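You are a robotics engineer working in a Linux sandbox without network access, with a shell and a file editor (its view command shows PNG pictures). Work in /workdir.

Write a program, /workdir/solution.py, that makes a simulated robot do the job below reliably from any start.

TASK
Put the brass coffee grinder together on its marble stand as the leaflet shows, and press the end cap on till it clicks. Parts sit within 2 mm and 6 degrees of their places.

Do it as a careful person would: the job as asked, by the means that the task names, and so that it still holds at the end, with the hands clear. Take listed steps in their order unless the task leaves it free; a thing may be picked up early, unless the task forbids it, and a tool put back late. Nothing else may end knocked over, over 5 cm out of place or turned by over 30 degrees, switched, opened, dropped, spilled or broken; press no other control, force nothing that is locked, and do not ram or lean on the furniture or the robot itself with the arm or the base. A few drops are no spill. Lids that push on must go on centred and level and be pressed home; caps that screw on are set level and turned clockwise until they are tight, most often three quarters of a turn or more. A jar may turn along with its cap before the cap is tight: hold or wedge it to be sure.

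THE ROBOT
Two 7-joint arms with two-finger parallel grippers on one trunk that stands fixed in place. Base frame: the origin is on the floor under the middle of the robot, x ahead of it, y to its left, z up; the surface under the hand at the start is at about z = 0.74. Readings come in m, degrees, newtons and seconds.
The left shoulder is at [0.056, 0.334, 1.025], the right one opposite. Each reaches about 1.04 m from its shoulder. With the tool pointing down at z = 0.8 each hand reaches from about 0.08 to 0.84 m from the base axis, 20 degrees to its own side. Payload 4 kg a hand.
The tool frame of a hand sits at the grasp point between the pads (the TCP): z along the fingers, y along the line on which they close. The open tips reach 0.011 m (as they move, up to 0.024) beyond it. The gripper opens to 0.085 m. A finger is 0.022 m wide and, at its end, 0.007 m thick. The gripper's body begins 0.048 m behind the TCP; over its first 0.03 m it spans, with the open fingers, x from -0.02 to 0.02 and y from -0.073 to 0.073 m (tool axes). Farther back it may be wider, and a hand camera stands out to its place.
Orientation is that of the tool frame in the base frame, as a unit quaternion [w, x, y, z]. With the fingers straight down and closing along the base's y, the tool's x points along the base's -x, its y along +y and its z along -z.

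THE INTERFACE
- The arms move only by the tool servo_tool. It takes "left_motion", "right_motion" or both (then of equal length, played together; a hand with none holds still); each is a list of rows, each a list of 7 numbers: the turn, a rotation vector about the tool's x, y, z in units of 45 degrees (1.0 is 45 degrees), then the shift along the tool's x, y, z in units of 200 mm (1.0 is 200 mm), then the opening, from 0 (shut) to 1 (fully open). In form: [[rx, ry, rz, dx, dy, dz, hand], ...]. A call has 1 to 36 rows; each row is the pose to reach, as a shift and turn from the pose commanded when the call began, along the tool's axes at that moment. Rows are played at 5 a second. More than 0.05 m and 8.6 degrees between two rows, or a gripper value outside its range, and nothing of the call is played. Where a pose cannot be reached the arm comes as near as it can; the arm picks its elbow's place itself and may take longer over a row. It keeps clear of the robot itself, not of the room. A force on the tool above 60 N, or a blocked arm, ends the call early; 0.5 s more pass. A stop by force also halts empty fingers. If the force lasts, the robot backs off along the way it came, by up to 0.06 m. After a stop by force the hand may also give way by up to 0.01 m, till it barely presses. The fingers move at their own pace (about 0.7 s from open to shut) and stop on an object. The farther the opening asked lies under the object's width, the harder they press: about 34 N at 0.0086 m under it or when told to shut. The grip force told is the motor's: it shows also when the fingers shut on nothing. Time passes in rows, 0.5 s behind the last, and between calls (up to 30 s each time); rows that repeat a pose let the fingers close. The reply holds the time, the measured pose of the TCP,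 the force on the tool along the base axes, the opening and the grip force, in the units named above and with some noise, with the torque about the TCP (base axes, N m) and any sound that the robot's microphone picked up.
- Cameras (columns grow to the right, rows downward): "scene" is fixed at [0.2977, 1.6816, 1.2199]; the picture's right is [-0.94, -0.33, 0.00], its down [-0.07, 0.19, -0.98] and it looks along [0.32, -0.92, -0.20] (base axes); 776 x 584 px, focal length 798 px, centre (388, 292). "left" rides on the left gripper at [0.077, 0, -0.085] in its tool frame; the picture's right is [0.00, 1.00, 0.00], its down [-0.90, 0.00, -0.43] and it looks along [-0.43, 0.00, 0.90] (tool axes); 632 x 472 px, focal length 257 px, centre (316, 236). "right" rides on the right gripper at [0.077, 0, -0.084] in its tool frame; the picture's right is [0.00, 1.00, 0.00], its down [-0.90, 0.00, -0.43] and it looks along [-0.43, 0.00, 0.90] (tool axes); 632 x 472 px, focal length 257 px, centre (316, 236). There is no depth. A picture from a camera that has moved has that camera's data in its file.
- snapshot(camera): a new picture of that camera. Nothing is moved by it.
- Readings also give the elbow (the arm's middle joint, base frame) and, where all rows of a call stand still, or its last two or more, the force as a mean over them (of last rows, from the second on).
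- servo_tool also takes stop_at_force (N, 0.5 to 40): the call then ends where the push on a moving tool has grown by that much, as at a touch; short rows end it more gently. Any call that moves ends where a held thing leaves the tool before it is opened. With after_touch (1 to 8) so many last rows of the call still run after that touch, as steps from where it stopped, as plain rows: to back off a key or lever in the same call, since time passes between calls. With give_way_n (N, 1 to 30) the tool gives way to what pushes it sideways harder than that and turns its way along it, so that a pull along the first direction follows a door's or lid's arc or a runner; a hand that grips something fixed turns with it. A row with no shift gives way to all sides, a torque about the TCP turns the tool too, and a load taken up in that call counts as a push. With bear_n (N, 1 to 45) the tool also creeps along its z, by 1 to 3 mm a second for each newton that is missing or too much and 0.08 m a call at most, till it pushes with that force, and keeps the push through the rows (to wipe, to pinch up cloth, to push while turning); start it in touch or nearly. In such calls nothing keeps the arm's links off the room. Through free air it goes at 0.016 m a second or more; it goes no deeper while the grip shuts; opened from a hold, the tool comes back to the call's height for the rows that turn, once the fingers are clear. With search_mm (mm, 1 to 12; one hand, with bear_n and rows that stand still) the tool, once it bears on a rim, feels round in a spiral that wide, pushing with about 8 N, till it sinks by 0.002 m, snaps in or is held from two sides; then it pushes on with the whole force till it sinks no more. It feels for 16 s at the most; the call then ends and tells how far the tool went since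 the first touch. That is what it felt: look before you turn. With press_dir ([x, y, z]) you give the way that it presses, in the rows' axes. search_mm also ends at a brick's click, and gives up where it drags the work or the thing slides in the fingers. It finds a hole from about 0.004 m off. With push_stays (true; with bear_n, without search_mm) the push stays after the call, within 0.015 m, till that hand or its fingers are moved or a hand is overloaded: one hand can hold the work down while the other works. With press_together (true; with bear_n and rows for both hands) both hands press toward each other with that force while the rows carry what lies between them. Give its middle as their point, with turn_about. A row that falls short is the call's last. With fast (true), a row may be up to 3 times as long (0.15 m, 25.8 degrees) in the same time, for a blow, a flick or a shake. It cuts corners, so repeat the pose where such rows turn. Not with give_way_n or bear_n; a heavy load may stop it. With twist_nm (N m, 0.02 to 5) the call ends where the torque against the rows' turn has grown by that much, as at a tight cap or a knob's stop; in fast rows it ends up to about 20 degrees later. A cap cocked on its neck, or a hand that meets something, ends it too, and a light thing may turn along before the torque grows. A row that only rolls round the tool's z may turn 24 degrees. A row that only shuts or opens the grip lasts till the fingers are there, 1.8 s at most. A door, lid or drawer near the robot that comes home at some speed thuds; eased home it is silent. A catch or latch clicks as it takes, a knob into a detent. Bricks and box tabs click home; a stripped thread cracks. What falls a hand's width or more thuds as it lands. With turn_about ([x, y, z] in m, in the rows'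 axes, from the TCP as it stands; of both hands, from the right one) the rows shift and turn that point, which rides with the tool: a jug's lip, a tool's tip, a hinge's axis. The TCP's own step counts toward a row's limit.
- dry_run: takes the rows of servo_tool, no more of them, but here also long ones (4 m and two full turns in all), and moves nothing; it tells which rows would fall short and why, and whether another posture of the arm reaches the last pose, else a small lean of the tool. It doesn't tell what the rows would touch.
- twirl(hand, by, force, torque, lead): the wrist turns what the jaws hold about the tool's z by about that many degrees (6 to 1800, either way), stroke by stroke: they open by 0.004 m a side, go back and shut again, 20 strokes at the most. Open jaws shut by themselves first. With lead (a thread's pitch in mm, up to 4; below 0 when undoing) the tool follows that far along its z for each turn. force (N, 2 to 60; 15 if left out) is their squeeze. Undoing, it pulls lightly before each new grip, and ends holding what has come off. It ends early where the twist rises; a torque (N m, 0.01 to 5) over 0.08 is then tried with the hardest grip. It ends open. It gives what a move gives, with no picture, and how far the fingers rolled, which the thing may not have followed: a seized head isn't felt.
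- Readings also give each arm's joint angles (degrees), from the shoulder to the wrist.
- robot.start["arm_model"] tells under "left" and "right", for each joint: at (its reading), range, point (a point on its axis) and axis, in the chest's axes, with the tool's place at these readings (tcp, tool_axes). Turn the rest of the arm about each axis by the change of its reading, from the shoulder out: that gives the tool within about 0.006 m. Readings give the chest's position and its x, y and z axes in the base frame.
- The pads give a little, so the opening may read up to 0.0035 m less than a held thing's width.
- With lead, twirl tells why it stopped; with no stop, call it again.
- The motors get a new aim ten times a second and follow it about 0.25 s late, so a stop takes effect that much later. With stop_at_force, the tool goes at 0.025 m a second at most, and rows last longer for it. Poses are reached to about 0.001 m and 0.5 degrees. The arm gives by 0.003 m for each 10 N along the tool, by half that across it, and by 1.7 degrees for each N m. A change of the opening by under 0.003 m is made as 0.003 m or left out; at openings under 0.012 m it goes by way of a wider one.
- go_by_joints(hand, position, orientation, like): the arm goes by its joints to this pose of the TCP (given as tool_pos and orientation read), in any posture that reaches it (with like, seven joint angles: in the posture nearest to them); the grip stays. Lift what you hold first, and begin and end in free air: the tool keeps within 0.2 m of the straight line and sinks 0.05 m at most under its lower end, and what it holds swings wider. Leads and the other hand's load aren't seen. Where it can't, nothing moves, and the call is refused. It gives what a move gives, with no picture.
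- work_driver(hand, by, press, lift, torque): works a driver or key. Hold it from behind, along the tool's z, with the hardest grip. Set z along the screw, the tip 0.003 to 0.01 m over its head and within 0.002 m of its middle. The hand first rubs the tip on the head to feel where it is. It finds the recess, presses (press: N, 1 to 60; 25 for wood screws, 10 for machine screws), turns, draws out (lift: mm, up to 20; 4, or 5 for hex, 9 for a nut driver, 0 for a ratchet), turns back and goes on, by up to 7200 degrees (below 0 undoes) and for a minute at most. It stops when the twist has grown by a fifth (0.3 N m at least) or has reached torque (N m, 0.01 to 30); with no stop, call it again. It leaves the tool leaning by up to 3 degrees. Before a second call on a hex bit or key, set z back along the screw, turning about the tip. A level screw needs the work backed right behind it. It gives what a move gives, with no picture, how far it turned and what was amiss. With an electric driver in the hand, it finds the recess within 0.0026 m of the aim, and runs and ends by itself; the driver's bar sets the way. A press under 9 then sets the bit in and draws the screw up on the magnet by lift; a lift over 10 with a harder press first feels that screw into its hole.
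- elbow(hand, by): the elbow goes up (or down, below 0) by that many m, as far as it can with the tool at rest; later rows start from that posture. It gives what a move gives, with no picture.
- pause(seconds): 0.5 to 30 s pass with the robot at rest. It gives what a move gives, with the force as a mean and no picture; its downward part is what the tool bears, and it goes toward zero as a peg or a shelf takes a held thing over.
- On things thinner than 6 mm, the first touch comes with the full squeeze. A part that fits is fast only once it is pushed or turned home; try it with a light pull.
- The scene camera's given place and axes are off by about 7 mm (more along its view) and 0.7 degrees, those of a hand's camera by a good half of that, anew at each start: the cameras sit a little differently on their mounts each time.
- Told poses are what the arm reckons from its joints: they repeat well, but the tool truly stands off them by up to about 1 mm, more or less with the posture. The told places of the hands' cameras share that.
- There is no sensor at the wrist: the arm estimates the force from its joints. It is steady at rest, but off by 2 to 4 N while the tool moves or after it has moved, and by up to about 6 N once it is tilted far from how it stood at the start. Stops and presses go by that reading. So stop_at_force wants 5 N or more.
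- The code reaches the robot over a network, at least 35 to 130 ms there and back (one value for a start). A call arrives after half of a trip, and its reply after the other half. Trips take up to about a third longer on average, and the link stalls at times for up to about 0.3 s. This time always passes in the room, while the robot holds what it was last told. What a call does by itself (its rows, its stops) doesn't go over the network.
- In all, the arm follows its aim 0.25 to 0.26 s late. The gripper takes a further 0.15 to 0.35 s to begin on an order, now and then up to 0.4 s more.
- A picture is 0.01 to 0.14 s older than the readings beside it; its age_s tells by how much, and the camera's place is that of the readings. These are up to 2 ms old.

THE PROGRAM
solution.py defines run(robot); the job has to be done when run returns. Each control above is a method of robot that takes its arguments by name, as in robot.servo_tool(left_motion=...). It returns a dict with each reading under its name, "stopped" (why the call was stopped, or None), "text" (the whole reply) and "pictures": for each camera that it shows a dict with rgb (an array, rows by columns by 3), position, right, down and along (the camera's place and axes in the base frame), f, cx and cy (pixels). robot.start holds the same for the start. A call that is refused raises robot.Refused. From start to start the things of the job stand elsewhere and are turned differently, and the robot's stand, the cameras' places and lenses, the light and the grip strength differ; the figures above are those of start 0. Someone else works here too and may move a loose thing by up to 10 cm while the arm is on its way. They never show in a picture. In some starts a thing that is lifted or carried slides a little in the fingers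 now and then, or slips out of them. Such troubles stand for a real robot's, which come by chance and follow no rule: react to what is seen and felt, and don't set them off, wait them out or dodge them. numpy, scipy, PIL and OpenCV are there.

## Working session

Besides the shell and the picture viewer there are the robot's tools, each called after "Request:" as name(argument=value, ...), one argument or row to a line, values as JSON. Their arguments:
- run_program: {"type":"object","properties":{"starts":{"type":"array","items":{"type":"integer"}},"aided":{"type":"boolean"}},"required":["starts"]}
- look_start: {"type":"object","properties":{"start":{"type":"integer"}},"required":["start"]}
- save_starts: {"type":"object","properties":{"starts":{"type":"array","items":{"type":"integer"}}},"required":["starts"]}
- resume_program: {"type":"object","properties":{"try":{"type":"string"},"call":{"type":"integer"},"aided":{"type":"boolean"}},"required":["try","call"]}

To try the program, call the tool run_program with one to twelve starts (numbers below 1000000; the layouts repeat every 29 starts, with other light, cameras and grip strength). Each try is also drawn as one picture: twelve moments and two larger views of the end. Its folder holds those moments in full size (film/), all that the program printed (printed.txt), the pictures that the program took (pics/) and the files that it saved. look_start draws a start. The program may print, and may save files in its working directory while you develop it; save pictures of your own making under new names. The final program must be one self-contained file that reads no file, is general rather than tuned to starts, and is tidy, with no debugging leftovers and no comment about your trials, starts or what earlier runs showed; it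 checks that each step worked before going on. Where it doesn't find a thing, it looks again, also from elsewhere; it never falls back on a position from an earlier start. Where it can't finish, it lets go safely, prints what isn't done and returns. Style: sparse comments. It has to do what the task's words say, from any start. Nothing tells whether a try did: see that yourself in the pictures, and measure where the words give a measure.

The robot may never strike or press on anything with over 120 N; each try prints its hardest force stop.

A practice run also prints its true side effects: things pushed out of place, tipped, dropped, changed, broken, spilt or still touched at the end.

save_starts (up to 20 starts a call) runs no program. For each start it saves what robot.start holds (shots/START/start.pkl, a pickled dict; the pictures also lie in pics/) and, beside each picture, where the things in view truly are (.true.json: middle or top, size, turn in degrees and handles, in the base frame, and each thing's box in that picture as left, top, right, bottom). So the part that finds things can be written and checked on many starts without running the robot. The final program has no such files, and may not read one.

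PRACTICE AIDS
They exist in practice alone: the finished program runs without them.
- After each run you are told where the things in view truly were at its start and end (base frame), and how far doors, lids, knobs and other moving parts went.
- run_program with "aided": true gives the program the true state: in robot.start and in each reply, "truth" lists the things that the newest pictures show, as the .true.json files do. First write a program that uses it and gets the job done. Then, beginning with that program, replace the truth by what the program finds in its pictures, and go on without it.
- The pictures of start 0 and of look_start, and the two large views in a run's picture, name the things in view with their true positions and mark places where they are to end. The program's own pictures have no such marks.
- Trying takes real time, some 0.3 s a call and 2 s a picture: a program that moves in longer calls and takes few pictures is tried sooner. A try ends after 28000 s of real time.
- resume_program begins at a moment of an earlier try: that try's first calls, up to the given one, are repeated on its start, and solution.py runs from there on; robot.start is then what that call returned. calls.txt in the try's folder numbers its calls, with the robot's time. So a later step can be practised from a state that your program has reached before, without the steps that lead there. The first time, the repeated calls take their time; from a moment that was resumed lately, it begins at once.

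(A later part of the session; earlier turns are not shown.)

```bash
cd /workdir && cat src/j_job.py
```

```text
# Measuring and assembling

LOW_SLANTS = ((20, 35), (30, 25), (20, 50), (35, 10))
HOVER = 0.007
PROBES = np.vstack([0 * EX, 1.4 * MM * toward(np.array([0, 180, 60, 240, 120, 300]))])


class Gauge(Finder):
    """Measures a held part and its seat, with both cameras where it can."""

    def watches(self, arm, target):
        camera = arm.tool @ arm.mount
        return np.linalg.norm(target - camera.p) < 0.31 and angle(target - camera.p, camera.axis) < 26

    def watchers(self, arm, step):
        return [arm] + [self.other(arm)] * bool(self.watches(self.other(arm), self.mouth(step)))

    def mouth(self, step):
        return self.things[STAND].p + np.mean([entry for _, entry in step.guides]) * EZ

    def watch_seat(self, arm, step, seated, postures):
        """Has the other hand's camera look across the seat, if there is room for it."""
        tool, helper, target = seated @ arm.in_hand.inverse(), self.other(arm), self.mouth(step)
        busy = [(tool + self.clear_height(step) * EZ, step.width, postures[0]), (tool, step.wide, postures[2]),
                (tool.back(BACK_OFF), step.wide, postures[3])]
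        across = unit(flat(target - tool.to_world(arm.mount.p)))
        sight = unit(target - helper.tool.to_world(helper.mount.p))
        points = np.vstack([self.hand_points(tool, width) for tool, width, _ in busy])
        if not (self.watches(helper, target) and abs(unit(flat(sight)) @ across) < 0.65 and -0.6 < sight[2] < -0.15
                and self.gap(helper.tool, FULL_OPEN, points) > 0.015 and self.apart(helper, helper.q, postures)):
            self.view_from(helper, target, (0.19, 0.23, 0.28), LOW_SLANTS, across, busy)
        elif helper.opening < FULL_OPEN:
            self.grip(helper, FULL_OPEN)

    def fit_held(self, arm, views, reach, in_hand=None):
        """The held part's score and pose; it can have slid, or turned between the pads."""
        in_hand = in_hand or arm.in_hand
        part, axes, others, expected = arm.held.part, arm.tool.R, self.occluders(), arm.tool @ in_hand
        pivot = in_hand.to_local(EZ * 0.015)
        free = np.vstack([freedom([2, 0.5, 2], [1, 5], 1, axes), freedom(0, 0, 6 * (part is CRANK), expected.R)])
        shifts, options = grid((reach, 0, reach), 0.6, axes), []
        for degrees in (0, -3, 3, -6, 6, -11, 11, -17, 17)[:5 if reach < 5 else None]:
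            turned = moved(expected, np.r_[0, 0, 0, np.radians(degrees) * axes[:, 1]], expected.to_world(pivot))
            scores = slide(views, [(part, turned)], shifts, others) * (1 - 0.006 * abs(degrees))
            scores *= 1 - 0.03 * np.linalg.norm(shifts, axis=1) / MM
            options.append((scores.max(), turned + shifts[scores.argmax()]))
        pose = fit(views, part, best_of(options)[1], free, others, (2.5, 2, 1.5), pivot, expected)
        return max(support(views, part, pose, others), default=0), pose

    def measure_hold(self, arm):
        """Sees how the part sits in the hand; where it isn't as it was, tries every place along it."""
        view, grip = self.look(arm), arm.held
        score, pose = self.fit_held(arm, [view], reach=8)
        self.note('hold', round(score, 2), (pose.p - (arm.tool @ arm.in_hand).p) @ arm.tool.R * 1000, np.degrees(rotvec(pose.R @ (arm.tool @ arm.in_hand).R.T)) @ arm.tool.R)
        if score < 0.38:
            pads = (fingertip(grip.width) - 0.009) * EZ
            holds = [Pose(pads - R @ (grip.at + z * EZ), R) for z in np.arange(0.002, grip.part.height, 0.009)
                     for R in spin(EY, [0, -28, 28]) @ arm.in_hand.R]
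            better, far = best_of([self.fit_held(arm, [view], 8, hold) for hold in holds])
            self.note('  wide', round(better, 2), (far.p - (arm.tool @ arm.in_hand).p) * 1000, angle(far.axis, (arm.tool @ arm.in_hand).axis))
            if better > score + 0.07:
                arm.in_hand = arm.tool.inverse() @ far
            if better > score + 0.07 or grip.part not in self.dropped:
                raise Slid(f"the {grip.part.name} has slid in the fingers")
        if score > 0.25:
            arm.in_hand = arm.tool.inverse() @ pose
        return view

    def tell_bearing_side(self, arm, view):
        """A bearing's two sides differ but little; one that has fallen may lie on either."""
        part, shifts, options = arm.held.part, grid((2, 2, 1), 0.5), []
        for side in (Pose(), Pose(part.height * EZ, spin(EX, 180))):
            pose = arm.tool @ arm.in_hand @ side
            pose = pose + shifts[slide([view], [(part, pose)], shifts).argmax()]
            pose = fit([view], part, pose, freedom(1, 2), reaches=(2, 1.5, 1.5))
            bias = (0.005 if part in self.dropped else 0.06) * (pose.tilt < 90)
            options.append((sum(support([view], part, pose)) + bias, side))
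        self.note('side', [round(float(score), 3) for score, _ in options])
        arm.in_hand = arm.in_hand @ best_of(options)[1]

    def assembly(self):
        return [(part, self.things[part]) for part in [STAND] + self.placed if part is not CRANK]

    def watch(self, arm, step):
        """Pictures of the seat, and whether they show the assembly; notes it if that has been moved a little."""
        views, shifts = [self.look(watcher) for watcher in self.watchers(arm, step)], grid((24, 24, 0), 1.5)
        scores = slide(views, self.assembly(), shifts, self.occluders() + [(step.part, arm.tool @ arm.in_hand)], 1.5)
        shift, seen = shifts[scores.argmax()], scores.max() > 0.15
        self.note('  watch', round(scores.max(), 2), shift * 1000)
        if seen and np.linalg.norm(shift) > 3.5 * MM:
            self.remember(STAND, self.things[STAND] + shift)
        return views, seen

    def register(self, view, level, others):
        """How far from its known place a view shows the assembly near a level, and how clearly."""
        items = [(part, pose) for part, pose in self.assembly() if pose.p[2] + part.height > level - 0.07]
        shifts = grid((7, 7, 3), 1)
        scores = slide([view], items, shifts, others) * (1 - shifts ** 2 @ [1, 1, 4] / 0.02 ** 2)
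        shifts = shifts[scores.argmax()] + grid((1, 1, 0.7), 0.33)
        scores = slide([view], items, shifts, others, 0.5) * (1 - shifts ** 2 @ [1, 1, 4] / 0.02 ** 2)
        return shifts[scores.argmax()], scores.max()

    def find_mouth(self, view, guide, level, others):
        """Where a view shows the guide's axis at a level; None where it doesn't show the assembly."""
        shift, score = self.register(view, level, others)
        pose, shifts, slender = self.things[guide] + shift, grid((2, 2, 0), 0.5), guide is SPINDLE
        pivot = (level - self.things[guide].p[2]) * EZ
        scores = slide([view], [(guide, pose)], shifts, others) * (1 - (shifts ** 2).sum(1) / 0.005 ** 2)
        free = freedom([1, 1, 0.1], 0.3 * slender, 5 * slender)
        mouth = fit([view], guide, pose + shifts[scores.argmax()], free, others, (2, 1.5), pivot, pose).to_world(pivot)
        self.note('  mouth', shift * 1000, round(score, 2), (mouth - pose.to_world(pivot)) * 1000)
        return mouth if score > 0.2 else None

    def compare(self, arm, step, guide, entry):
        """Sees where the guide's mouth is and, from that, where the held part is. Returns the seat."""
        views, level, expected = self.watch(arm, step)[0], self.things[STAND].p[2] + entry, arm.tool @ arm.in_hand
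        others = self.occluders() + [(step.part, expected)]
        seen = [(view, own) for view in views if (own := self.find_mouth(view, guide, level, others)) is not None]
        if not seen:
            raise StandMoved(f"the seat of the {step.part.name} is not to be seen")
        mouth = seen[0][1]
        score, held = self.fit_held(arm, [view.shifted(mouth - own) for view, own in seen], reach=4)
        self.note('  held', round(score, 2), (held.p - expected.p) * 1000)
        if score > 0.3:
            arm.in_hand = arm.tool.inverse() @ held
        else:
            self.measure_hold(arm)
        return mouth + (step.seat - entry) * EZ

    def off_axis(self, arm, step):
        """How far the held part is from the stand's axis; each camera tells that across its line of sight."""
        views, stand, held = self.watch(arm, step)[0], self.things[STAND], arm.tool @ arm.in_hand
        others, sides, offsets = self.occluders() + [(step.part, held)], [0.1 * EX, 0.1 * EY], [0, 0]
        for view in views:
            foot = spot_near(view, STAND, stand, grid((6, 6, 3), 1), others)
            part = foot and spot_near(view, step.part, held + (foot.p - stand.p), grid((2.5, 2.5, 1.5), 0.5), others)
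            if part and np.linalg.norm(flat(part.p - foot.p)) < 4 * MM:
                sides.append(unit(np.cross(EZ, part.p - view.camera.p)))
                offsets.append(sides[-1] @ (part.p - foot.p))
        return np.linalg.lstsq(np.array(sides), offsets, rcond=None)[0]

    def inspect(self, arm, step):
        """How far a part that is let go is over its seat, tilted and turned; None where it isn't seen."""
        part, others, views = step.part, self.occluders(), []
        seated = self.things[part]
        for watcher in self.watchers(arm, step):
            view = self.look(watcher)
            shift, clearness = self.register(view, seated.p[2], others)
            views += [view.shifted(-shift)] * int(clearness > 0.2)
        shifts, options = grid((0.7, 0.7, 7), 0.7) + 5 * MM * EZ, []
        for yaw in np.arange(-30, 31, 3) if part is CRANK else [0]:
            pose = Pose(seated.p, seated.R @ spin(EZ, yaw) @ spin(EY, 4 * (part is CRANK)))
            scores = slide(views, [(part, pose)], shifts, others) * (1 - 20 * np.abs(shifts[:, 2]))
            options.append((scores.max(), pose + shifts[scores.argmax()]))
        free = freedom([0.7, 0.7, 3], 3, 4 * (part is CRANK))
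        pose = fit(views, part, best_of(options)[1], free, others, (3, 2, 1.5), 0 * EZ)
        score = max(support(views, part, pose, others), default=0)
        self.note('  inspect', len(views), round(score, 2), (pose.p - seated.p) * 1000, round(pose.tilt, 1), round(bearing(pose.R[:, 0]), 1))
        if score > 0.28:
            return pose.p[2] - seated.p[2], pose.tilt, wrap(bearing(pose.R[:, 0]) - bearing(seated.R[:, 0]))
        return None


class Job(Gauge):
    def close_on(self, arm, grip, grasp, pose):
        tool = pose @ grasp
        self.move(arm, tool.back(0.022))
        left = self.feel(arm, tool, force=8, step=0.005)
        if left < 3 * MM:
            self.grip(arm, 0)
        if left >= 3 * MM or abs(arm.width - grip.width + MM) > 3.5 * MM:
            self.note('grasp', left, arm.width)
            self.grip(arm, grip.wide)
            self.move(arm, arm.tool.back(BACK_OFF))
            raise Trouble(f"the fingers did not close on the {grip.part.name}")
        arm.held, arm.in_hand = grip, arm.tool.inverse() @ pose
        arm.in_hand.p[1] -= arm.in_hand.to_world(grip.at + grip.band.mean() * EZ)[1]
        self.forget(grip.part)

    def let_go(self, arm, way=BACK_OFF):
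        grip, arm.held = arm.held, None
        self.grip(arm, grip.width + 0.014)
        with contextlib.suppress(Trouble):
            self.move(arm, arm.tool.back(way), step=0.02)

    def lift(self, arm, step, least=0.0):
        """Raises the hand by so much at least; over the stand, till its part is clear of what stands there."""
        if self.over_stand((arm.tool @ arm.in_hand).p):
            least = max(least, step.seat + self.clear_height(step) + 0.012 - self.height(arm))
        self.move(arm, arm.tool + least * EZ, step=0.012)

    def bring_in(self, arm):
        """Takes a part that lay near the table's edge well over the table."""
        way = 0.1 - self.table_room(arm.tool.p)
        goal = arm.tool + way * unit(flat(self.things[BOARD].p - arm.tool.p))
        if way > 0.01 and self.gap(goal, arm.width, self.obstacles(), (arm.held.part, arm.in_hand)) > 0.02:
            self.make_room(arm, goal)
            self.move(arm, goal, step=0.02)

    def fetch(self, step):
        """Picks the part up and returns the hand; None where the part has fallen right onto its seat."""
        for _ in range(5):
            pose = self.locate(step.part)
            if np.linalg.norm(pose.p - self.seat(step).p) < 3 * MM and pose.tilt < 5:
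                self.remember(step.part, Pose(self.seat(step).p, spin(EZ, -90)))
                self.placed.append(step.part)
                return None
            plan = self.plan_grasp(step, pose)
            if plan is None:
                self.shove(step.part, pose)
                continue
            arm, grip, grasp, near, posture = plan
            self.note('plan', step.part.name, arm.name, grip is step, round(angle(grasp.axis, -EZ)), posture.round())
            self.tried.append((arm, near.R))
            arm.opening = grip.wide
            self.make_room(arm, near, pose @ grasp, pose @ grasp + 0.04 * EZ)
            self.travel(arm, near, posture)
            seen = self.confirm(step.part, arm)
            if seen and np.linalg.norm(seen.p - pose.p) < 0.008 and angle(seen.axis, pose.axis) < 8:
                if step.part is not CRANK:
                    seen = Pose(seen.p, swing(pose.axis, seen.axis) @ pose.R)
                self.close_on(arm, grip, grasp, seen)
                self.lift(arm, step, 0.04)
                self.bring_in(arm)
                view = self.measure_hold(arm)
                if step.part in (BLACK, COPPER):
                    self.tell_bearing_side(arm, view)
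                return arm
        raise Trouble(f"the {step.part.name} is never where it was last seen")

    def shove(self, part, pose):
        try:
            if self.over_stand(pose.p):
                raise Trouble(f"the {part.name} hangs where it cannot be grasped")
            arm, path, posture = self.shoving(part, pose)
            self.note('shove', part.name, arm.name, (path[2].p - path[1].p) * 1000, round(angle(path[0].axis, -EZ)))
            seen = self.approach(arm, part, path, posture)
            if seen and self.feel(arm, path[1] + flat(seen.p - pose.p), step=0.005) < 3 * MM:
                self.feel(arm, path[2] + flat(seen.p - pose.p), force=10, step=0.005)
                self.last_seen[part] = seen.p + (path[2].p - path[1].p)
            self.move(arm, arm.tool.back(BACK_OFF))
        finally:
            self.forget(part)

    def approach(self, arm, shape, path, posture):
        """Goes to the start of a path and shuts the fingers; returns the thing's pose if it is still there."""
        arm.opening, pose = FULL_OPEN, self.things[shape]
        self.make_room(arm, *path)
        self.travel(arm, path[0], posture)
        seen = self.confirm(shape, arm)
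        self.grip(arm, 0)
        return seen if seen and np.linalg.norm(seen.p - pose.p) < 0.008 else None

    def hand_over(self, giver, step):
        """Passes the part to the other hand in a grasp that will do for the seat; returns that hand, or None."""
        way, taker = self.passing(step, self.takeovers(step), giver, giver.held, giver.in_hand), self.other(giver)
< truncated lines 257-268 >
...'offered', round(score, 2), (pose.p - (giver.tool @ giver.in_hand).p) * 1000)
        self.close_on(taker, step, grasp, pose if score > 0.25 else giver.tool @ giver.in_hand)
        self.let_go(giver, 2 * BACK_OFF)
        self.check_hold(taker)
        self.measure_hold(taker)
        return taker

    def put_down(self, arm):
        grip, to_holder = arm.held, self.things[HOLDER].p - (arm.tool @ arm.in_hand).p
        if np.linalg.norm(to_holder) < 0.013:  # the spindle is still in its holder
            self.feel(arm, arm.tool + to_holder[2] * EZ)
            return self.let_go(arm)
        way = self.resting(self.free_spots(grip, arm.tool.p)[:60:6], arm, grip, arm.in_hand)
        if way is None:
            raise Trouble(f"there is no place to put the {grip.part.name} down")
        _, pose, postures = way
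        self.make_room(arm, pose @ arm.in_hand.inverse())
        self.travel(arm, (pose + 0.04 * EZ) @ arm.in_hand.inverse(), postures[0])
        with contextlib.suppress(Slid):
            self.measure_hold(arm)
        self.feel(arm, pose @ arm.in_hand.inverse())
        self.remember(grip.part, arm.tool @ arm.in_hand)
        self.dropped.add(grip.part)
        self.let_go(arm)

    def height(self, arm):
        """How far the held part's foot is over the stand's."""
        return (arm.tool @ arm.in_hand).p[2] - self.things[STAND].p[2]

    def push(self, arm, depth):
        """Pushes straight down, ever harder, till the tool has sunk so far or something clicks; then eases off."""
        start, aim = arm.tool.p, arm.tool.p
        for _ in range(32):
            if self.clicked or arm.tool.p[2] < start[2] - depth or arm.force[2] > 50:
                break
            shift = 0.7 * flat(start - arm.tool.p) - 2 * MM * EZ
            aim = aim + shift
            if self.servo(arm, arm.rows([arm.tool + shift], 0.01, 2))["stopped"]:
                aim = arm.tool.p
                break
            self.note('   push', (arm.tool.p - start) * 1000, arm.force)
        self.servo(arm, arm.rows([arm.tool + (arm.tool.p - aim)], 0.004, 2))
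        self.note('   eased', (arm.tool.p - start) * 1000, arm.force)
        self.check_hold(arm)

    def holding(self, arm, seated, height):
        """The tool pose that has the part in line with its seat, at a height over the stand's foot."""
        return (seated + (height - arm.held.seat) * EZ) @ arm.in_hand.inverse()

    def align(self, arm, seated, guide, entry):
        """Hovers over the guide's mouth until the part is in line with it; returns the seated pose."""
        for look in range(3):
            seated = Pose(self.compare(arm, arm.held, guide, entry), seated.R)
            held, goal = arm.tool @ arm.in_hand, self.holding(arm, seated, entry + 0.004)
            self.note('align', guide.name, (held.p - seated.p - (entry - arm.held.seat) * EZ) * 1000, round(held.tilt, 1))
            if look and np.linalg.norm(flat(held.p - seated.p)) < 0.6 * MM and held.tilt < 1.5:
                break
            self.move(arm, goal)
            if np.linalg.norm(flat(goal.p - arm.tool.p)) > 0.35 * MM:
                self.move(arm, goal)
            self.note('  moved', (arm.tool.p - goal.p) * 1000)
        return seated

    def enter(self, arm, tries, entry):
        """Dips the part at one seated pose after another till it goes in; returns that pose, or None."""
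        for k, seated in enumerate(tries):
            if k:
                self.move(arm, arm.tool + 0.003 * EZ)
                self.move(arm, self.holding(arm, seated, entry + 0.003))
            goal = self.holding(arm, seated, max(entry - 0.0045, arm.held.seat + arm.held.drop))
            self.feel(arm, goal, step=0.002)
            self.note('entered', k, round((self.height(arm) - entry) * 1000, 1), (arm.tool.p - goal.p) * 1000)
            if self.height(arm) < entry - 2.2 * MM:
                return seated
        return None

    def lower(self, arm, step, seated):
        """Brings the part down from guide to guide, as far as it goes; returns the seated pose."""
        self.clicked, home = False, step.seat + step.drop
        for guide, entry in step.guides:
            if self.height(arm) > entry:
                if self.feel(arm, self.holding(arm, seated, entry + HOVER), step=0.005) > 3 * MM:
                    return seated
                aligned = self.align(arm, seated, guide, entry)
                seated = self.enter(arm, [aligned + probe for probe in PROBES], entry)
                if seated is None:
                    return aligned
        if step.part is CRANK:
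            turned = [Pose(seated.p, seated.R @ spin(EZ, yaw)) for yaw in (0, 16, -16, 32, -32, 45)]
            self.enter(arm, turned, SQUARE)
        self.feel(arm, self.holding(arm, seated, home), step=0.002)
        self.note('lowered', round((self.height(arm) - step.seat) * 1000, 1), arm.force)
        if step.part is CAP or self.height(arm) > home + 1.5 * MM:
            self.push(arm, self.height(arm) - home + (2.5 if step.part is CAP else 1) * MM)
            self.note('pushed', round((self.height(arm) - step.seat) * 1000, 1), arm.force)
        return seated

    def insert(self, arm, step):
        way = arm.held is step and self.seating(arm, step, arm.in_hand)
        if not way:
            taker = self.hand_over(arm, step)
            way, arm = taker and self.seating(taker, step, taker.in_hand), taker or arm
        if not way:
            return self.put_down(arm)
        _, seated, postures = way
        seated, clear = seated - step.drop * EZ, self.clear_height(step)
        self.watch_seat(arm, step, seated, postures)
        self.make_room(arm, *[(seated + rise * EZ) @ arm.in_hand.inverse() for rise in (0, clear / 2)])
        self.travel(arm, (seated + (clear + 0.012) * EZ) @ arm.in_hand.inverse(), postures[0])
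        self.measure_hold(arm)
        if not self.watch(arm, step)[1]:
            raise StandMoved("the stand is not where it was")
        seated = Pose(self.seat(step).p, seated.R)
        self.move(arm, (seated + (clear + 0.005) * EZ) @ arm.in_hand.inverse())
        try:
            self.settle(arm, step, seated)
        except Trouble:
            if not arm.held:
                self.grip(arm, step.width + 0.014)
            self.lift(arm, step)
            raise

    def centre(self, arm, step):
        """Shifts the part within its play to the stand's axis, so that the play doesn't add up in the stack."""
        off = self.off_axis(arm, step)
        goal = arm.tool - unit(off) * min(np.linalg.norm(off), 1.5 * MM)
        for _ in range(3):
            if np.linalg.norm(flat(goal.p - arm.tool.p)) > 0.3 * MM:
                self.move(arm, goal)
        self.note('centre', off * 1000, (arm.tool.p - goal.p) * 1000, arm.force)

    def settle(self, arm, step, seated):
        """Sets the part on its seat and lets go; where it stays high, lifts it a little and tries again."""
        for attempt in range(4):
            seated = self.lower(arm, step, seated)
            if self.height(arm) < step.seat + step.drop + (4 if step.part is CAP else 1.8) * MM:
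                if step.part in BODY:
                    self.centre(arm, step)
                grasp, released = arm.in_hand.inverse(), arm.tool @ arm.in_hand
                self.remember(step.part, Pose(self.seat(step).p, seated.R))
                self.let_go(arm)
                seen = self.inspect(arm, step)
                if seen is None:
                    self.lose(step.part, seated.p)
                    raise Trouble(f"the {step.part.name} is not to be seen on its seat")
                high, tilt, _ = seen
                if step.part is CAP or (high < 2.5 * MM and tilt < 8) or attempt > 1:
                    self.placed.append(step.part)
                    if step.part in (CRANK, CAP):
                        self.aim_crank(arm)
                    return
                self.close_on(arm, step, grasp, Pose(seated.p + high * EZ, released.R))
            above = [entry for _, entry in step.guides if entry > self.height(arm) - 0.004]
            self.move(arm, arm.tool + (min(above, default=self.height(arm)) + HOVER - self.height(arm)) * EZ, step=0.01)
            self.measure_hold(arm)
        raise Trouble(f"the {step.part.name} does not go down on its seat")

    def aim_crank(self, arm):
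        """Where the crank points amiss, leads its knob round between loose fingers, on past its play, and back."""
        knob, loose, play, way = SPARE_GRIPS[CRANK], 0.003, 12.0, 0
        for _ in range(4):
            seen = self.inspect(arm, CRANK_STEP)
            if seen is None:
                break
            yaw = seen[2]
            if abs(yaw) < 2.5:
                return
            seated, play, way = self.things[CRANK], np.clip(play - way * yaw, 0, 20), -np.sign(yaw)
            poses = [Pose(seated.p, spin(EZ, t) @ seated.R) for t in (*np.linspace(yaw, way * play, 5), 0)]
            grasps = [Pose(knob.at + 0.012 * EZ - fingertip(knob.width) * R[:, 2], R)
                      for R in (leaning(heading, lean) for heading in (0, 180) for lean in (0, 25, 50))]
            paths = [[poses[0] @ grasp.back(BACK_OFF)] + [pose @ grasp for pose in poses] for grasp in grasps]
            arm, path, posture = self.easiest(paths, knob.wide, self.obstacles(CRANK))
            self.note('aim', arm.name, yaw, play, round(angle(path[0].axis, -EZ)))
            arm.opening = knob.wide
            self.make_room(arm, *path)
            self.travel(arm, path[0], posture)
            if self.feel(arm, path[1], step=0.005) < 3 * MM:
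                self.grip(arm, knob.width + loose)
                self.move(arm, *path[2:], step=0.003)
                self.grip(arm, knob.wide)
            self.move(arm, arm.tool.back(BACK_OFF), step=0.02)
        print("The crank may still point amiss.")

    def press_cap(self):
        """Presses on the cap with shut fingertips."""
        top = self.things[CAP].to_world((CAP.height + fingertip(0)) * EZ)
        paths = [[Pose(top + rise * EZ, leaning(heading, 0)) for rise in (0.04, 0.015)] for heading in HEADINGS]
        arm, path, posture = self.easiest(paths, 0, self.obstacles())
        arm.opening = 0
        self.make_room(arm, *path)
        self.travel(arm, path[0], posture)
        self.feel(arm, Pose(top, path[0].R))
        self.push(arm, arm.tool.p[2] - top[2] + 4 * MM)
        self.move(arm, path[0])

    def fit_part(self, step):
        self.tried, slid = [], False
        for attempt in range(12):
            try:
                self.level_stand()
                arm = next((a for a in self.arms if a.held), None)
                if arm and (slid or attempt % 3 == 2):
                    slid = False
                    self.put_down(arm)
                elif arm := arm or self.fetch(step):
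                    self.insert(arm, step)
            except Trouble as trouble:
                print("Trying again:", trouble)
                slid = isinstance(trouble, Slid)
                if isinstance(trouble, StandMoved):
                    self.forget(STAND)
            if step.part in self.placed:
                return
        raise Trouble(f"the {step.part.name} could not be fitted")

    def level_stand(self):
        """Draws a stand that rests on the board's edge wholly onto the board, or off it, by its recess."""
        for attempt in range(5):
            stand = self.locate(STAND)
            depth, outward = self.board_edge(stand.p)
            if self.placed or (stand.tilt < 2 and not -STAND.radius + MM < depth < 0.012):
                for arm in self.arms:
                    arm.middle = stand.p[1]
                return self.remember(STAND, Pose([*stand.p[:2], self.ground(stand.p)]))
            for arm in self.arms:
                if arm.held:
                    self.put_down(arm)
            ends = [stand.p + (depth - goal) * outward for goal in (0.015, -STAND.radius - 0.005 - 0.002 * attempt)]
            points = self.obstacles(STAND, BOARD)[:, :2]
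            costs = [np.linalg.norm(end - stand.p) + (np.linalg.norm(points - end[:2], axis=1).min() < 0.066)
                     for end in ends]
            self.note('drag', stand.p * 1000, stand.tilt, depth, costs)
            self.drag_stand(stand, ends[int(np.argmin(costs))])
        raise Trouble("the stand does not stand level")

    def drag_stand(self, stand, end):
        way, tip = unit(flat(end - stand.p)), fingertip(0)
        first = stand.to_world(0.019 * EZ)
        last = np.r_[end[:2], self.ground(end) + (0.019 if self.ground(end) > TABLE else 0.024)] + 0.0165 * way
        tools = [Pose(first - tip * R[:, 2], R) for R in (leaning(h, lean) for lean in (0, 10) for h in HEADINGS)]
        paths = [[tool + 0.06 * EZ, tool, tool + (last - first)] for tool in tools]
        self.forget(STAND)  # it goes along, so it is not in the way
        arm, path, posture = self.easiest(paths, 0, self.obstacles())
        self.remember(STAND, stand)
        seen = self.approach(arm, STAND, path, posture)
        if seen and self.feel(arm, path[1] + (seen.p - stand.p), step=0.005) < 3 * MM:
            aim = arm.tool.p
            for _ in range(4):
                aim = aim + (path[2].p - arm.tool.p)
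                left = self.feel(arm, path[2], force=20)
                self.note('dragged', left, arm.force)
                if left < 1.5 * MM or np.linalg.norm(aim - arm.tool.p) > 0.02:
                    break
            self.move(arm, arm.tool + (arm.tool.p - aim) - 0.005 * way)
            self.remember(STAND, Pose(np.r_[end[:2], self.ground(end)]))
        if seen:
            self.move(arm, arm.tool + 0.07 * EZ)
            self.grip(arm, FULL_OPEN)
            self.confirm(STAND, arm)

    def work(self):
        self.survey()
        for step in STEPS:
            self.fit_part(step)
        for _ in range(2):
            if not self.clicked:
                self.press_cap()
        if not self.clicked:
            raise Trouble("the end cap has not clicked")

    def withdraw(self, arm):
        """Puts down what the hand holds, on a free spot or else right below, and takes the hand clear."""
        with contextlib.suppress(Trouble):
            if arm.held:
                self.put_down(arm)
        with contextlib.suppress(Trouble):
            if arm.held:
                self.feel(arm, arm.tool + (TABLE - arm.tool.p[2]) * EZ)
                self.let_go(arm)
        with contextlib.suppress(Trouble):
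            arm.opening = 0 if arm.held else FULL_OPEN
            self.park(arm)


def run(robot):
    job = Job(robot)
    try:
        job.work()
    except Trouble as trouble:
        missing = [step.part.name for step in STEPS if step.part not in job.placed]
        print(f"Not finished: {trouble}. Parts not fitted: {', '.join(missing) or 'none'}.")
    finally:
        for arm in job.arms:
            job.withdraw(arm)
```

```bash
cd /workdir && cat src/d_parts.py && cat t46.py && cat t67.py && cat aid.py
```

```text
# The grinder and the hand

WALL = 22.65


def bearing_solids(bore):
    rim = Lathe([(16, 0), (18.2, 0), (19.2, 1), (19.2, 6), (WALL, 6), (WALL, 12), (19.2, 12), (19.2, 15.2),
                 (18.4, 16), (16, 16)])
    return rim, Lathe([(bore, 0), (7.5, 0), (7.5, 16), (bore + 1.4, 16), (bore, 14.6)])


STAND = Shape("marble stand", Lathe(
    [(0, 0), (62, 0), (62, 27), (59.5, 30), (25.3, 30), (23.4, 28), (23.4, 12), (0, 12)]), paint=dict(white=1))
CUP = Shape("cup", Lathe(
    [(0, 0), (21, 0), (WALL, 2.5), (WALL, 50), (20, 50), (20, 3), (0, 3)], painted=[(WALL, 23.5), (WALL, 44.5)]),
    paint=dict(gold=0.8, blue=1.2), mark=(dict(blue=0.4), 35, 15))
BLACK = Shape("black bearing", *bearing_solids(3.6), paint=dict(dark=1.4))
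SPINDLE = Shape("spindle", Lathe([(0, 0), (1.8, 0), (3, 1.2), (3, 14), (13, 14), (6, 34), (4, 35), (0, 35)]), Lathe(
    [(0, 35), (4, 35), (4, 126), (2.5, 126), (2.5, 147.2), (1.8, 148), (0, 148)]),
    Block((-2.8, -2.8, 126), (2.8, 2.8, 138.5)), paint=dict(grey=1.5, dark=0.4))
RING = Shape("burr ring", Lathe(
    [(20, 0), (WALL, 0), (WALL, 18), (18.8, 18), (18.8, 24), (14.5, 24), (10.5, 18), (14.5, 3.5), (20, 3.5)]),
    paint=dict(grey=0.9, dark=0.8))
BARREL = Shape("barrel", Lathe([(20, 0), (WALL, 0), (WALL, 62), (20, 62)]),
               paint=dict(gold=0.9, blue=-2), mark=(dict(light=0.4), 27, 35))
COPPER = Shape("copper bearing", *bearing_solids(4.6), paint=dict(copper=1.2))
LID = Shape("lid", Lathe(
    [(20, 0), (WALL, 0), (WALL, 4.5), (20.4, 10.6), (14.9, 15.5), (8, 19.2), (8, 21), (4.5, 21), (4.5, 15),
     (20, 6)]), paint=dict(gold=1, blue=-2))
COLLAR = Shape("red collar", Lathe([(5.7, 0), (9.2, 0), (9.2, 8), (5.7, 8), (4.5, 6.8), (4.5, 1.2)]),
               paint=dict(red=1.2))
CRANK = Shape("crank", Lathe([(3.1, 0), (8.9, 0), (8.9, 12), (3.1, 12)]), Block((7, -5, 0.5), (72, 5, 3)),
              Lathe([(0, 3), (5, 3), (8, 9.6), (8, 24.2), (4.5, 29), (0, 29)], at=(65, 0, 0)),
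              paint=dict(gold=0.9), tip=dict(dark=0.8))
CAP = Shape("end cap", Lathe([(2.6, 0), (7.6, 0), (7.6, 13), (3.8, 18), (0, 18), (0, 10), (2.6, 10)]),
            paint=dict(dark=1.5))
BOARD = Shape("board", Block((-165, -415, 0), (165, 415, 12)))
HOLDER = Shape("holder", Lathe([(3.5, 0), (16, 0), (16, 15), (3.5, 15)]))
HOLDER_ON_BOARD = Pose([-0.015, -0.16, BOARD.height])
TABLE = 0.74
FULL_OPEN = 0.085


class Grip:
    """A place to hold a part by, in mm: its width over a band of heights, on an axis at x.

    period: after how many degrees the part looks the same; 0 for a round one.
    """

    def __init__(self, part, width, band, x=0, period=0):
        self.part, self.period = part, period
        self.width, self.band, self.at = width * MM, np.array(band) * MM, x * MM * EX
        self.wide = min(FULL_OPEN, self.width + 0.026)


class Step(Grip):
    """How a part is held on its way and where it goes. Seats and entries count from the stand's foot.

    lowest: how far down the part the pads may reach; guides: what it slides on or into, each with the
    height at which its foot enters; drop: how far over its seat it is let go; lean: the best for the hand.
    """

    def __init__(self, part, width, band, lowest, seat, guides, drop=0.5, period=0, lean=30):
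        super().__init__(part, width, band, period=period)
        self.lowest, self.seat, self.drop, self.lean = lowest * MM, seat * MM, drop * MM, lean
        self.guides = [(guide, entry * MM) for guide, entry in guides]


TIP, SQUARE = (SPINDLE, 206), 194 * MM
STEPS = [
    Step(CUP, 46, (24, 50), 20, 12, [(STAND, 30)]),
    Step(BLACK, 46, (6, 12), 4.5, 56, [(CUP, 62)], drop=2),
    Step(SPINDLE, 8, (70, 110), 60, 58, [(BLACK, 72)], period=90, lean=45),
    Step(RING, 46, (0, 18), 1.5, 68, [(BLACK, 72)]),
    Step(BARREL, 46, (20, 58), 10, 86, [(RING, 92)], lean=45),
    Step(COPPER, 46, (6, 12), 4.5, 142, [TIP, (BARREL, 148)], drop=2),
    Step(LID, 46, (0, 4.5), -0.1, 154, [TIP, (COPPER, 158)], lean=0),
    Step(COLLAR, 18.6, (0, 8), 1, 175, [TIP]),
    Step(CRANK, 18, (0, 12), 1, 184, [TIP], period=360),
    Step(CAP, 15.6, (0, 13), 5.5, 197, [TIP], drop=0, lean=0)]
CRANK_STEP, BODY = STEPS[-2], (CUP, BLACK, RING, BARREL, COPPER, LID)
SPARE_GRIPS = {SPINDLE: Grip(SPINDLE, 8, (38, 58)), CRANK: Grip(CRANK, 16, (10, 24), x=65, period=360)}

# Straight edges of one open finger and the palm, in the tool frame
FINGER_EDGES = np.array([
    [[-11, 42.5, 7.5], [-11, 42.5, -25.5]], [[6.6, 42.5, 11], [-4.6, 42.5, 11]],
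    [[9.47, 42.83, 9.25], [9.72, 49.45, 9.03]], [[11, 48.75, 5.8], [11, 48.88, -25.2]],
    [[11, 43.7, 6.3], [11, 43.7, -25.3]], [[11, 44.7, -26.45], [11, 48.9, -26.5]],
    [[16.66, 28.71, -49.53], [17.2, 19.45, -60.34]], [[17.05, 37.7, -57.06], [16.96, 30.33, -65.72]],
    [[10.11, 8.02, -48.29], [10.19, 14.97, -48.32]], [[10.3, 0.6, -50.29], [10.13, 5.81, -48.84]],
    [[11.84, 73.19, -42.65], [11.91, 71.8, -53.08]]]) * MM
MOUNT = Pose([0.0768, 0, -0.0845], spin(EY, -25.46) @ spin(EZ, 90))


def fingertip(width):
    """How far the pads reach beyond the TCP at this opening."""
    return np.sqrt(0.0572 ** 2 - (width / 2 - 0.005) ** 2) - 0.0322


def hand_boxes(width):
    """The hand as boxes in the tool frame (centres, half sizes); the first two are the pads."""
    y, z = width / 2 / MM, fingertip(width) / MM
    finger = [(-11, 11, y, y + 7, z - 37.5, z), (-8, 8, y + 7, y + 13, z - 38, z - 4),
              (-19.5, 19.5, y + 1, y + 16, z - 52, z - 37), (-14, 14, y + 10, y + 32, z - 60, z - 38),
              (-19.5, 19.5, 0.5 * y + 3, 0.7 * y + 42, -92, z - 52)]
    boxes = [b for x0, x1, y0, y1, z0, z1 in finger for b in ((x0, x1, y0, y1, z0, z1), (x0, x1, -y1, -y0, z0, z1))]
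    boxes += [(-11, 11, -30, 30, -70, -48), (-19.5, 19.5, -40, 40, -100, -66), (-38, 38, -38, 38, -200, -100),
              (-45, 45, -45, 45, -330, -200), (-53, -30, -18, 18, -119, -83), (30, 76, -46, 46, -166, -140),
              (30, 70, -5, 5, -124, -100), (66, 97, -12, 12, -113, -82)]
    boxes = np.array(boxes).reshape(-1, 3, 2) * MM
    return boxes.mean(2), (boxes[..., 1] - boxes[..., 0]) / 2


import pickle,glob,sys,numpy as np
np.set_printoptions(precision=2,suppress=True,linewidth=200)
N=['marble stand','grinder cup','black bearing','burr ring','grinder barrel','copper bearing','domed lid','red collar','end cap']
D=[];names=[]
for pat in sys.argv[1:]:
  for p in sorted(glob.glob(f'runs/{pat}/log.pkl')):
    L=pickle.load(open(p,'rb')); 
    if len(L[-1]['placed'])<10: continue
    t={}
    for e in L[-4:]: t.update(e['truth'])
    if all(n in t for n in N): D.append([np.array(t[n]['centre'][:2])*1000 for n in N]); names.append(p.split('/')[1])
D=np.array(D); rel=D-D[:,:1]; r=np.linalg.norm(rel,axis=2); st=np.linalg.norm(np.diff(D,axis=1),axis=2)
print(len(D),N[1:])
print('rms to stand (rounding removed)',np.sqrt(np.maximum(0,(r**2).mean(0)-1/3))[1:]); print('mean',rel.mean(0)[1:].T)
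print('rms to part below',np.sqrt(np.maximum(0,(st**2).mean(0)-1/3)),'max',st.max(0))
top=np.linalg.norm(rel[:,4:].mean(1),axis=1); print('top mean offset',np.sort(top))
print([(n,round(x,1)) for n,x in zip(names,top) if x>1.9])
from dev import *
def est(views,items,part,pose,ref,refpose):
    sides,offs=[0.1*EX,0.1*EY],[0,0]
    for v in views:
        foot=spot_near(v,ref,refpose,grid((6,6,3),1),items)
        if not foot: continue
        its=[(s,p+(foot.p-refpose.p)) for s,p in items]
        q=spot_near(v,part,pose+(foot.p-refpose.p),grid((2.5,2.5,1.5),0.5),its)
        if q and np.linalg.norm(flat(q.p-foot.p))<4*MM:
            sides.append(unit(np.cross(EZ,q.p-v.camera.p))); offs.append(sides[-1]@(q.p-foot.p))
    return np.linalg.lstsq(np.array(sides),offs,rcond=None)[0][:2]*1000,len(offs)-2
out=[]
for f in sorted(glob.glob('runs/03[4-8]_*/log.pkl')):
    L=pickle.load(open(f,'rb'))
    if len(L[-1]['placed'])<10: continue
    I=[l for l in L if len(l['placed'])==9 and 'inspect' in l['tag'] and 'end cap' in l['things'] and not l['held'] and 'aim_crank' not in l['tag']][-2:]
    t={}
    for l in I: t.update(l['truth'])
    if len(I)<2 or not all(k in t for k in('end cap','marble stand','domed lid')): continue
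    it=itemsof(I[0]); items=[(s,p) for s,p in it.items() if s is not BOARD]; V=[viewof(l) for l in I]
    c=lambda k:np.array(t[k]['centre'][:2])*1000
    a,n=est(V,items,CAP,it[CAP],STAND,it[STAND]); b,m=est(V,items,CAP,it[CAP],LID,it[LID]); d,k=est(V,items,LID,it[LID],STAND,it[STAND])
    out.append(np.r_[c('end cap')-c('marble stand'),a,b,d,c('end cap')-c('domed lid'),c('domed lid')-c('marble stand'),n,m,k]); print(f.split('/')[1],out[-1].round(1),flush=True)
o=np.array(out); rms=lambda x:np.sqrt(max(0,(x**2).sum(1).mean()-1/3))
print(len(o),'cap now',rms(o[:,:2]),'after stand-ref',rms(o[:,:2]-o[:,2:4]),'after lid-ref',rms(o[:,:2]-o[:,4:6]),'mean of both',rms(o[:,:2]-(o[:,2:4]+o[:,4:6])/2),'lid now',rms(o[:,10:12]),'lid resid',rms(o[:,10:12]-o[:,6:8]),'cap-lid',rms(o[:,8:10]),rms(o[:,8:10]-o[:,4:6]))
pickle.dump(o,open('conc4.pkl','wb'))
import pickle as _pickle, time as _time, traceback as _tb, builtins as _b
np.set_printoptions(precision=1, suppress=True, linewidth=200)
ORDER = [STAND] + [step.part for step in STEPS]
_NAMES = dict(zip(['marble stand','grinder cup','black bearing','burr spindle','burr ring','grinder barrel','copper bearing','domed lid','red collar','grinder crank','end cap'], ORDER))
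_notes = open('notes.txt', 'w')
class Logged(Job):
    def __init__(self, robot):
        self.truth = {}; self.clock = 0; self.log = []; self.tag = ''; self.ncall = 0
        outer = self
        class R:
            Refused = robot.Refused; start = robot.start
            def __getattr__(s, name):
                def f(**k):
                    try: r = getattr(robot, name)(**k)
                    except robot.Refused as e:
                        outer.note('  refused', name, str(e)[:300]); raise
                    outer.ncall += 1
                    outer.clock = r.get('clock', outer.clock); outer.seen(r)
                    if name != 'dry_run' and (r.get('stopped') or any('reach' in key and 'every row' not in key for key in r) or r.get('heard')):
                        outer.note('  reply', name, r.get('stopped'), [(key, r[key]) for key in r if not key.startswith(('left_','right_','chest','pictures','truth','text','clock','stopped'))])
                    return r
                return f
        super().__init__(R()); self.seen(robot.start)
    def seen(self, r):
        t = r.get('truth') or []
        self.fresh = {x['name']: x for x in (t if isinstance(t, list) else t['things'])}
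        self.truth.update(self.fresh)
    def note(self, *a):
        if a[0] == 'compare':
            _, view, guide, held, gs, hs = a
            a = ('  cmp', 'guide', guide*1000, 'held-guide', (held.p-guide)*1000, 'axis', np.degrees(held.axis[:2]), 'scores %.2f %.2f' % (gs, hs))
        if a[0] == 'search': a = (*a[:2], [(s, (p*1000).round().astype(int).tolist()) for s, p in a[2]])
        _b.print(f'[{self.ncall} {self.clock:.0f}s]', *a, file=_notes, flush=True)
    def look(self, arm):
        v = super().look(arm)
        self.log.append(dict(n=self.ncall, tag=[f.name for f in _tb.extract_stack()[-4:-1]], arm=arm.name, png=cv2.imencode('.png', v.rgb)[1], f=v.f,
            cam=(v.camera.p, v.camera.R), hands=[(t.p, t.R, w) for t, w in v.hands], truth=dict(self.fresh),
            things={s.name: (p.p, p.R) for s, p in self.things.items()}, placed=[s.name for s in self.placed],
            held=[(a.name, a.held.part.name, a.in_hand.p, a.in_hand.R) for a in self.arms if a.held]))
        return v
    def park(self, arm):
        self.note('park', arm.name); super().park(arm)
    def inspect(self, arm, step):
        r = super().inspect(arm, step)
        key = [k for k, s in _NAMES.items() if s is step.part][0]; t = self.truth.get(key); s = self.truth.get('marble stand')
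        if t and s: self.note('TRUE', key, (np.array(t['centre'])-s['centre'])[:2]*1000, 'z %.0f' % ((t['foot_top_z'][0]-s['foot_top_z'][0]-step.seat)*1000), 'tilt', t['tilt'], 'yaw', t['yaw'])
        return r
    def call(self, *a, **k):
        if self.errors > MAX_ERRORS: raise KeyboardInterrupt
        return super().call(*a, **k)
    errors = 0
    def fit_part(self, step):
        self.note('=====', step.part.name)
        super().fit_part(step)
    skew = 0; soft = False; drops = {}
    def insert(self, arm, step):
        key = next((k for k in self.drops if step.part.name.startswith(k)), None)
        way = key and arm.held is step and self.seating(arm, step, arm.in_hand)
        if way:
            r, b, h = self.drops.pop(key); self.note('DROP', key, r, b, h)
            pose = Pose(self.things[STAND].p + r * MM * toward(b) + (self.clear_height(step) + step.seat + 0.012) * EZ, way[1].R)
            self.travel(arm, pose @ arm.in_hand.inverse())
            for _ in range(30):
                if pose.p[2] > self.things[STAND].p[2] + h * MM and self.gap((pose + -0.01 * EZ) @ arm.in_hand.inverse(), step.wide, self.obstacles(), (step.part, arm.in_hand)) > 0.003: pose = pose + -0.01 * EZ
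            self.move(arm, pose @ arm.in_hand.inverse()); self.grip(arm, step.width + 0.012); self.call('pause', seconds=1.0); arm.width = 0; self.check_hold(arm)
        super().insert(arm, step)
    mids = ()
    def align(self, arm, seated, guide, entry):
        key = next((k for k in self.mids if arm.held.part.name.startswith(k)), None)
        if key:
            self.mids.remove(key); self.note('DROP mid', key)
            self.grip(arm, arm.held.width + 0.014); self.call('pause', seconds=1.0); arm.width = 0; self.check_hold(arm)
        return super().align(arm, seated, guide, entry)
    def choose_grasp(self, step, pose, destination):
        key = [k for k, s in _NAMES.items() if s is step.part][0]; t = self.truth.get(key)
        if t and destination == self.seating: self.note('POSE', step.part.name, 'tilt %.0f true %s' % (pose.tilt, t['tilt']), (pose.to_world(step.part.middle) - t['centre']) * 1000)
        return super().choose_grasp(step, pose, destination)
    def close_on(self, arm, step, *a):
        super().close_on(arm, step, *a)
        if step.part is SPINDLE and self.skew: arm.in_hand = arm.in_hand @ Pose(R=spin(EZ, self.skew)); self.skew = 0
    def push(self, arm, depth):
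        if self.soft and arm.held and arm.held.part is CAP: return
        super().push(arm, depth)
    def survey(self):
        super().survey()
        if not STRESS: return
        s = self.things[STAND].p; c = self.things[CUP].p
        key = min(STRESS, key=lambda k: np.hypot(k[0] - c[0], k[1] - c[1])); todo = STRESS[key]
        if np.hypot(key[0] - c[0], key[1] - c[1]) > 0.005: return
        self.note('stress', todo); self.drops = {}
        for name, value in todo.items():
            if name in ('skew', 'soft', 'mids'): setattr(self, name, value)
            else: self.drops[name] = value
STRESS = @STRESS@
MAX_ERRORS = 14
_init = Trouble.__init__
def _count(s, *a):
    Logged.errors += 'refused' not in a[0]; _init(s, *a); _job[0].note('TROUBLE', *a)
Trouble.__init__ = _count
_job = []
def run(robot):
    job = Logged(robot); _job.append(job)
    try:
        job.work()
        for arm in job.arms: job.withdraw(arm)
    except BaseException: job.note(_tb.format_exc()); print(_tb.format_exc().splitlines()[-1])
    _pickle.dump(job.log, open('log.pkl', 'wb'))
    print('placed', len(job.placed), 'clicked', job.clicked, 'cpu %.0f' % _time.process_time())
```

```bash
cd /workdir && export OMP_NUM_THREADS=1 && ls runs | tail -40 | tr '\n' ' ' && python t46.py '036_*' '037_*' '038_*' && cat ed.py && cat summ.py && grep -n "def spot_near" -A16 solution.py
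```

```text
036_start4026 036_start4029 036_start4030 036_start4033 037_start4002 037_start4008 037_start4014 037_start4034 037_start4035 037_start4036 037_start4037 037_start4038 037_start4039 037_start4040 037_start4041 037_start4042 038_start4008 038_start4043 038_start4044 038_start4045 038_start4046 038_start4047 038_start4048 038_start4049 038_start4050 038_start4051 038_start4052 038_start4053 039_start5000 039_start5001 039_start5002 039_start5003 039_start5004 039_start5005 039_start5006 039_start5007 039_start5008 039_start5009 039_start5010 039_start5011 32 ['grinder cup', 'black bearing', 'burr ring', 'grinder barrel', 'copper bearing', 'domed lid', 'red collar', 'end cap']
rms to stand (rounding removed) [0.71 0.76 0.94 1.12 0.84 0.92 1.04 1.34]
mean [[ 0.5   0.19  0.22  0.34  0.41  0.66  0.53  0.81]
 [-0.03 -0.22 -0.25 -0.38 -0.31 -0.03 -0.12 -0.06]]
rms to part below [0.71 0.78 0.96 0.65 0.74 0.62 0.62 0.57] max [1.41 1.41 2.   1.41 1.41 1.41 1.41 1.41]
top mean offset [0.   0.2  0.2  0.2  0.2  0.2  0.28 0.28 0.28 0.45 0.45 0.45 0.45 0.6  0.63 0.63 0.72 0.8  0.82 0.82 0.82 1.22 1.28 1.41 1.46 1.52 1.52 1.52 1.56 1.72 1.81 2.6 ]
[('036_start4002', np.float64(2.6))]
def sub(f,a,b,n=1):
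    f=f if '/' in f or f.endswith('.py') else __import__('glob').glob(f'/workdir/src/{f}_*.py')[0]
    s=open(f).read(); assert a in s,(f,a); open(f,'w').write(s.replace(a,b) if n==0 else s.replace(a,b,n))
def between(f,a,b,new):
    f=f if '/' in f or f.endswith('.py') else __import__('glob').glob(f'/workdir/src/{f}_*.py')[0]
    s=open(f).read(); i=s.index(a); j=s.index(b,i) if b else len(s); open(f,'w').write(s[:i]+new+s[j:])
import re,sys,glob
for p in sorted(glob.glob(f'runs/{sys.argv[1]}/notes.txt')):
    out=[]; al=0; push=None
    for l in open(p):
        l=re.sub(r'^\[\d+ \d+s\] ','',l.rstrip()); w=l.split()
        if not w: continue
        if w[0]=='align': al+=1; continue
        if w[0]=='push': push=(push or 0)+1; last=l; continue
        if w[0]=='eased': out.append(f"P{push}/{last.split()[-1].strip(']') if push else 0}N"); push=None; continue
        if w[0]=='=====': out.append('|'+w[1][:4]); al=0
        elif w[0]=='plan': out.append(('' if 'True' in w else '*')+('L' if 'left' in w else 'R')+w[w.index('True' if 'True' in w else 'False')+1])
        elif w[0]=='lowered': out.append(f'a{al}>{float(w[1]):.0f}'); al=0
        elif w[0]=='entered' and (w[1]!='0'): out.append(f'e{w[1]}')
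        elif w[0]=='pushed': out.append(f'>{float(w[1]):.0f}')
        elif w[0]=='TROUBLE': out.append('!'+('slip' if 'slipped' in l else 'grasp' if 'close on' in l else 'unseen' if 'to be seen' in l else 'ref' if 'refused' in l else l[8:]))
        elif w[0]=='TRUE':
            m=re.search(r'\[(.*)\] z (\S+) tilt (\S+) yaw (\S+)',l); x,y=map(float,m[1].split()); z,t,yaw=float(m[2]),float(m[3]),float(m[4])
            if 'crank' in l: out.append(f'yaw{yaw:.0f}')
            elif 'spindle' in l and abs((yaw+45)%90-45)>3: out.append(f'yaw{yaw:.0f}')
            if 'crank' not in l and (max(abs(x),abs(y))>2.1 or abs(z)>1.1 or t>2): out.append(f'TRUE({x:.0f},{y:.0f},{z:.0f},t{t:.0f})')
        elif w[0] in ('shove','aim','DROP','handover'): out.append(w[0])
        elif w[0]=='drag': out.append('drag')
    print(p.split('/')[1][4:],' '.join(out))
646:def spot_near(view, shape, pose, shifts, others):
647-    """The pose, shifted to where the view shows the thing; None where it doesn't."""
648-    pose = pose + shifts[slide([view], [(shape, pose)], shifts, others).argmax()]
649-    pose = fit([view], shape, pose, freedom(2, 0), others, (2, 1.5, 1.5))
650-    return pose if sum(support([view], shape, pose, others)) > 0.25 else None
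651-
652-
653-def sweep(views, points, tangents, shifts, blur):
654-    """Like slide, for a figure that looks the same from anywhere and shifts of any length."""
655-    total, weight = 0, 3
656-    for view, (point, tangent) in itertools.product(views, zip(points, tangents)):
657-        uv = view.project(point + shifts)
658-        seen = sample(view.hand_range, uv) > 8
659-        normals = normals_of(uv, view.project(point + tangent * MM + shifts))
660-        total, weight = total + view.edge_strength(uv, normals, blur) * seen, weight + seen
661-    return total / weight
662-
```

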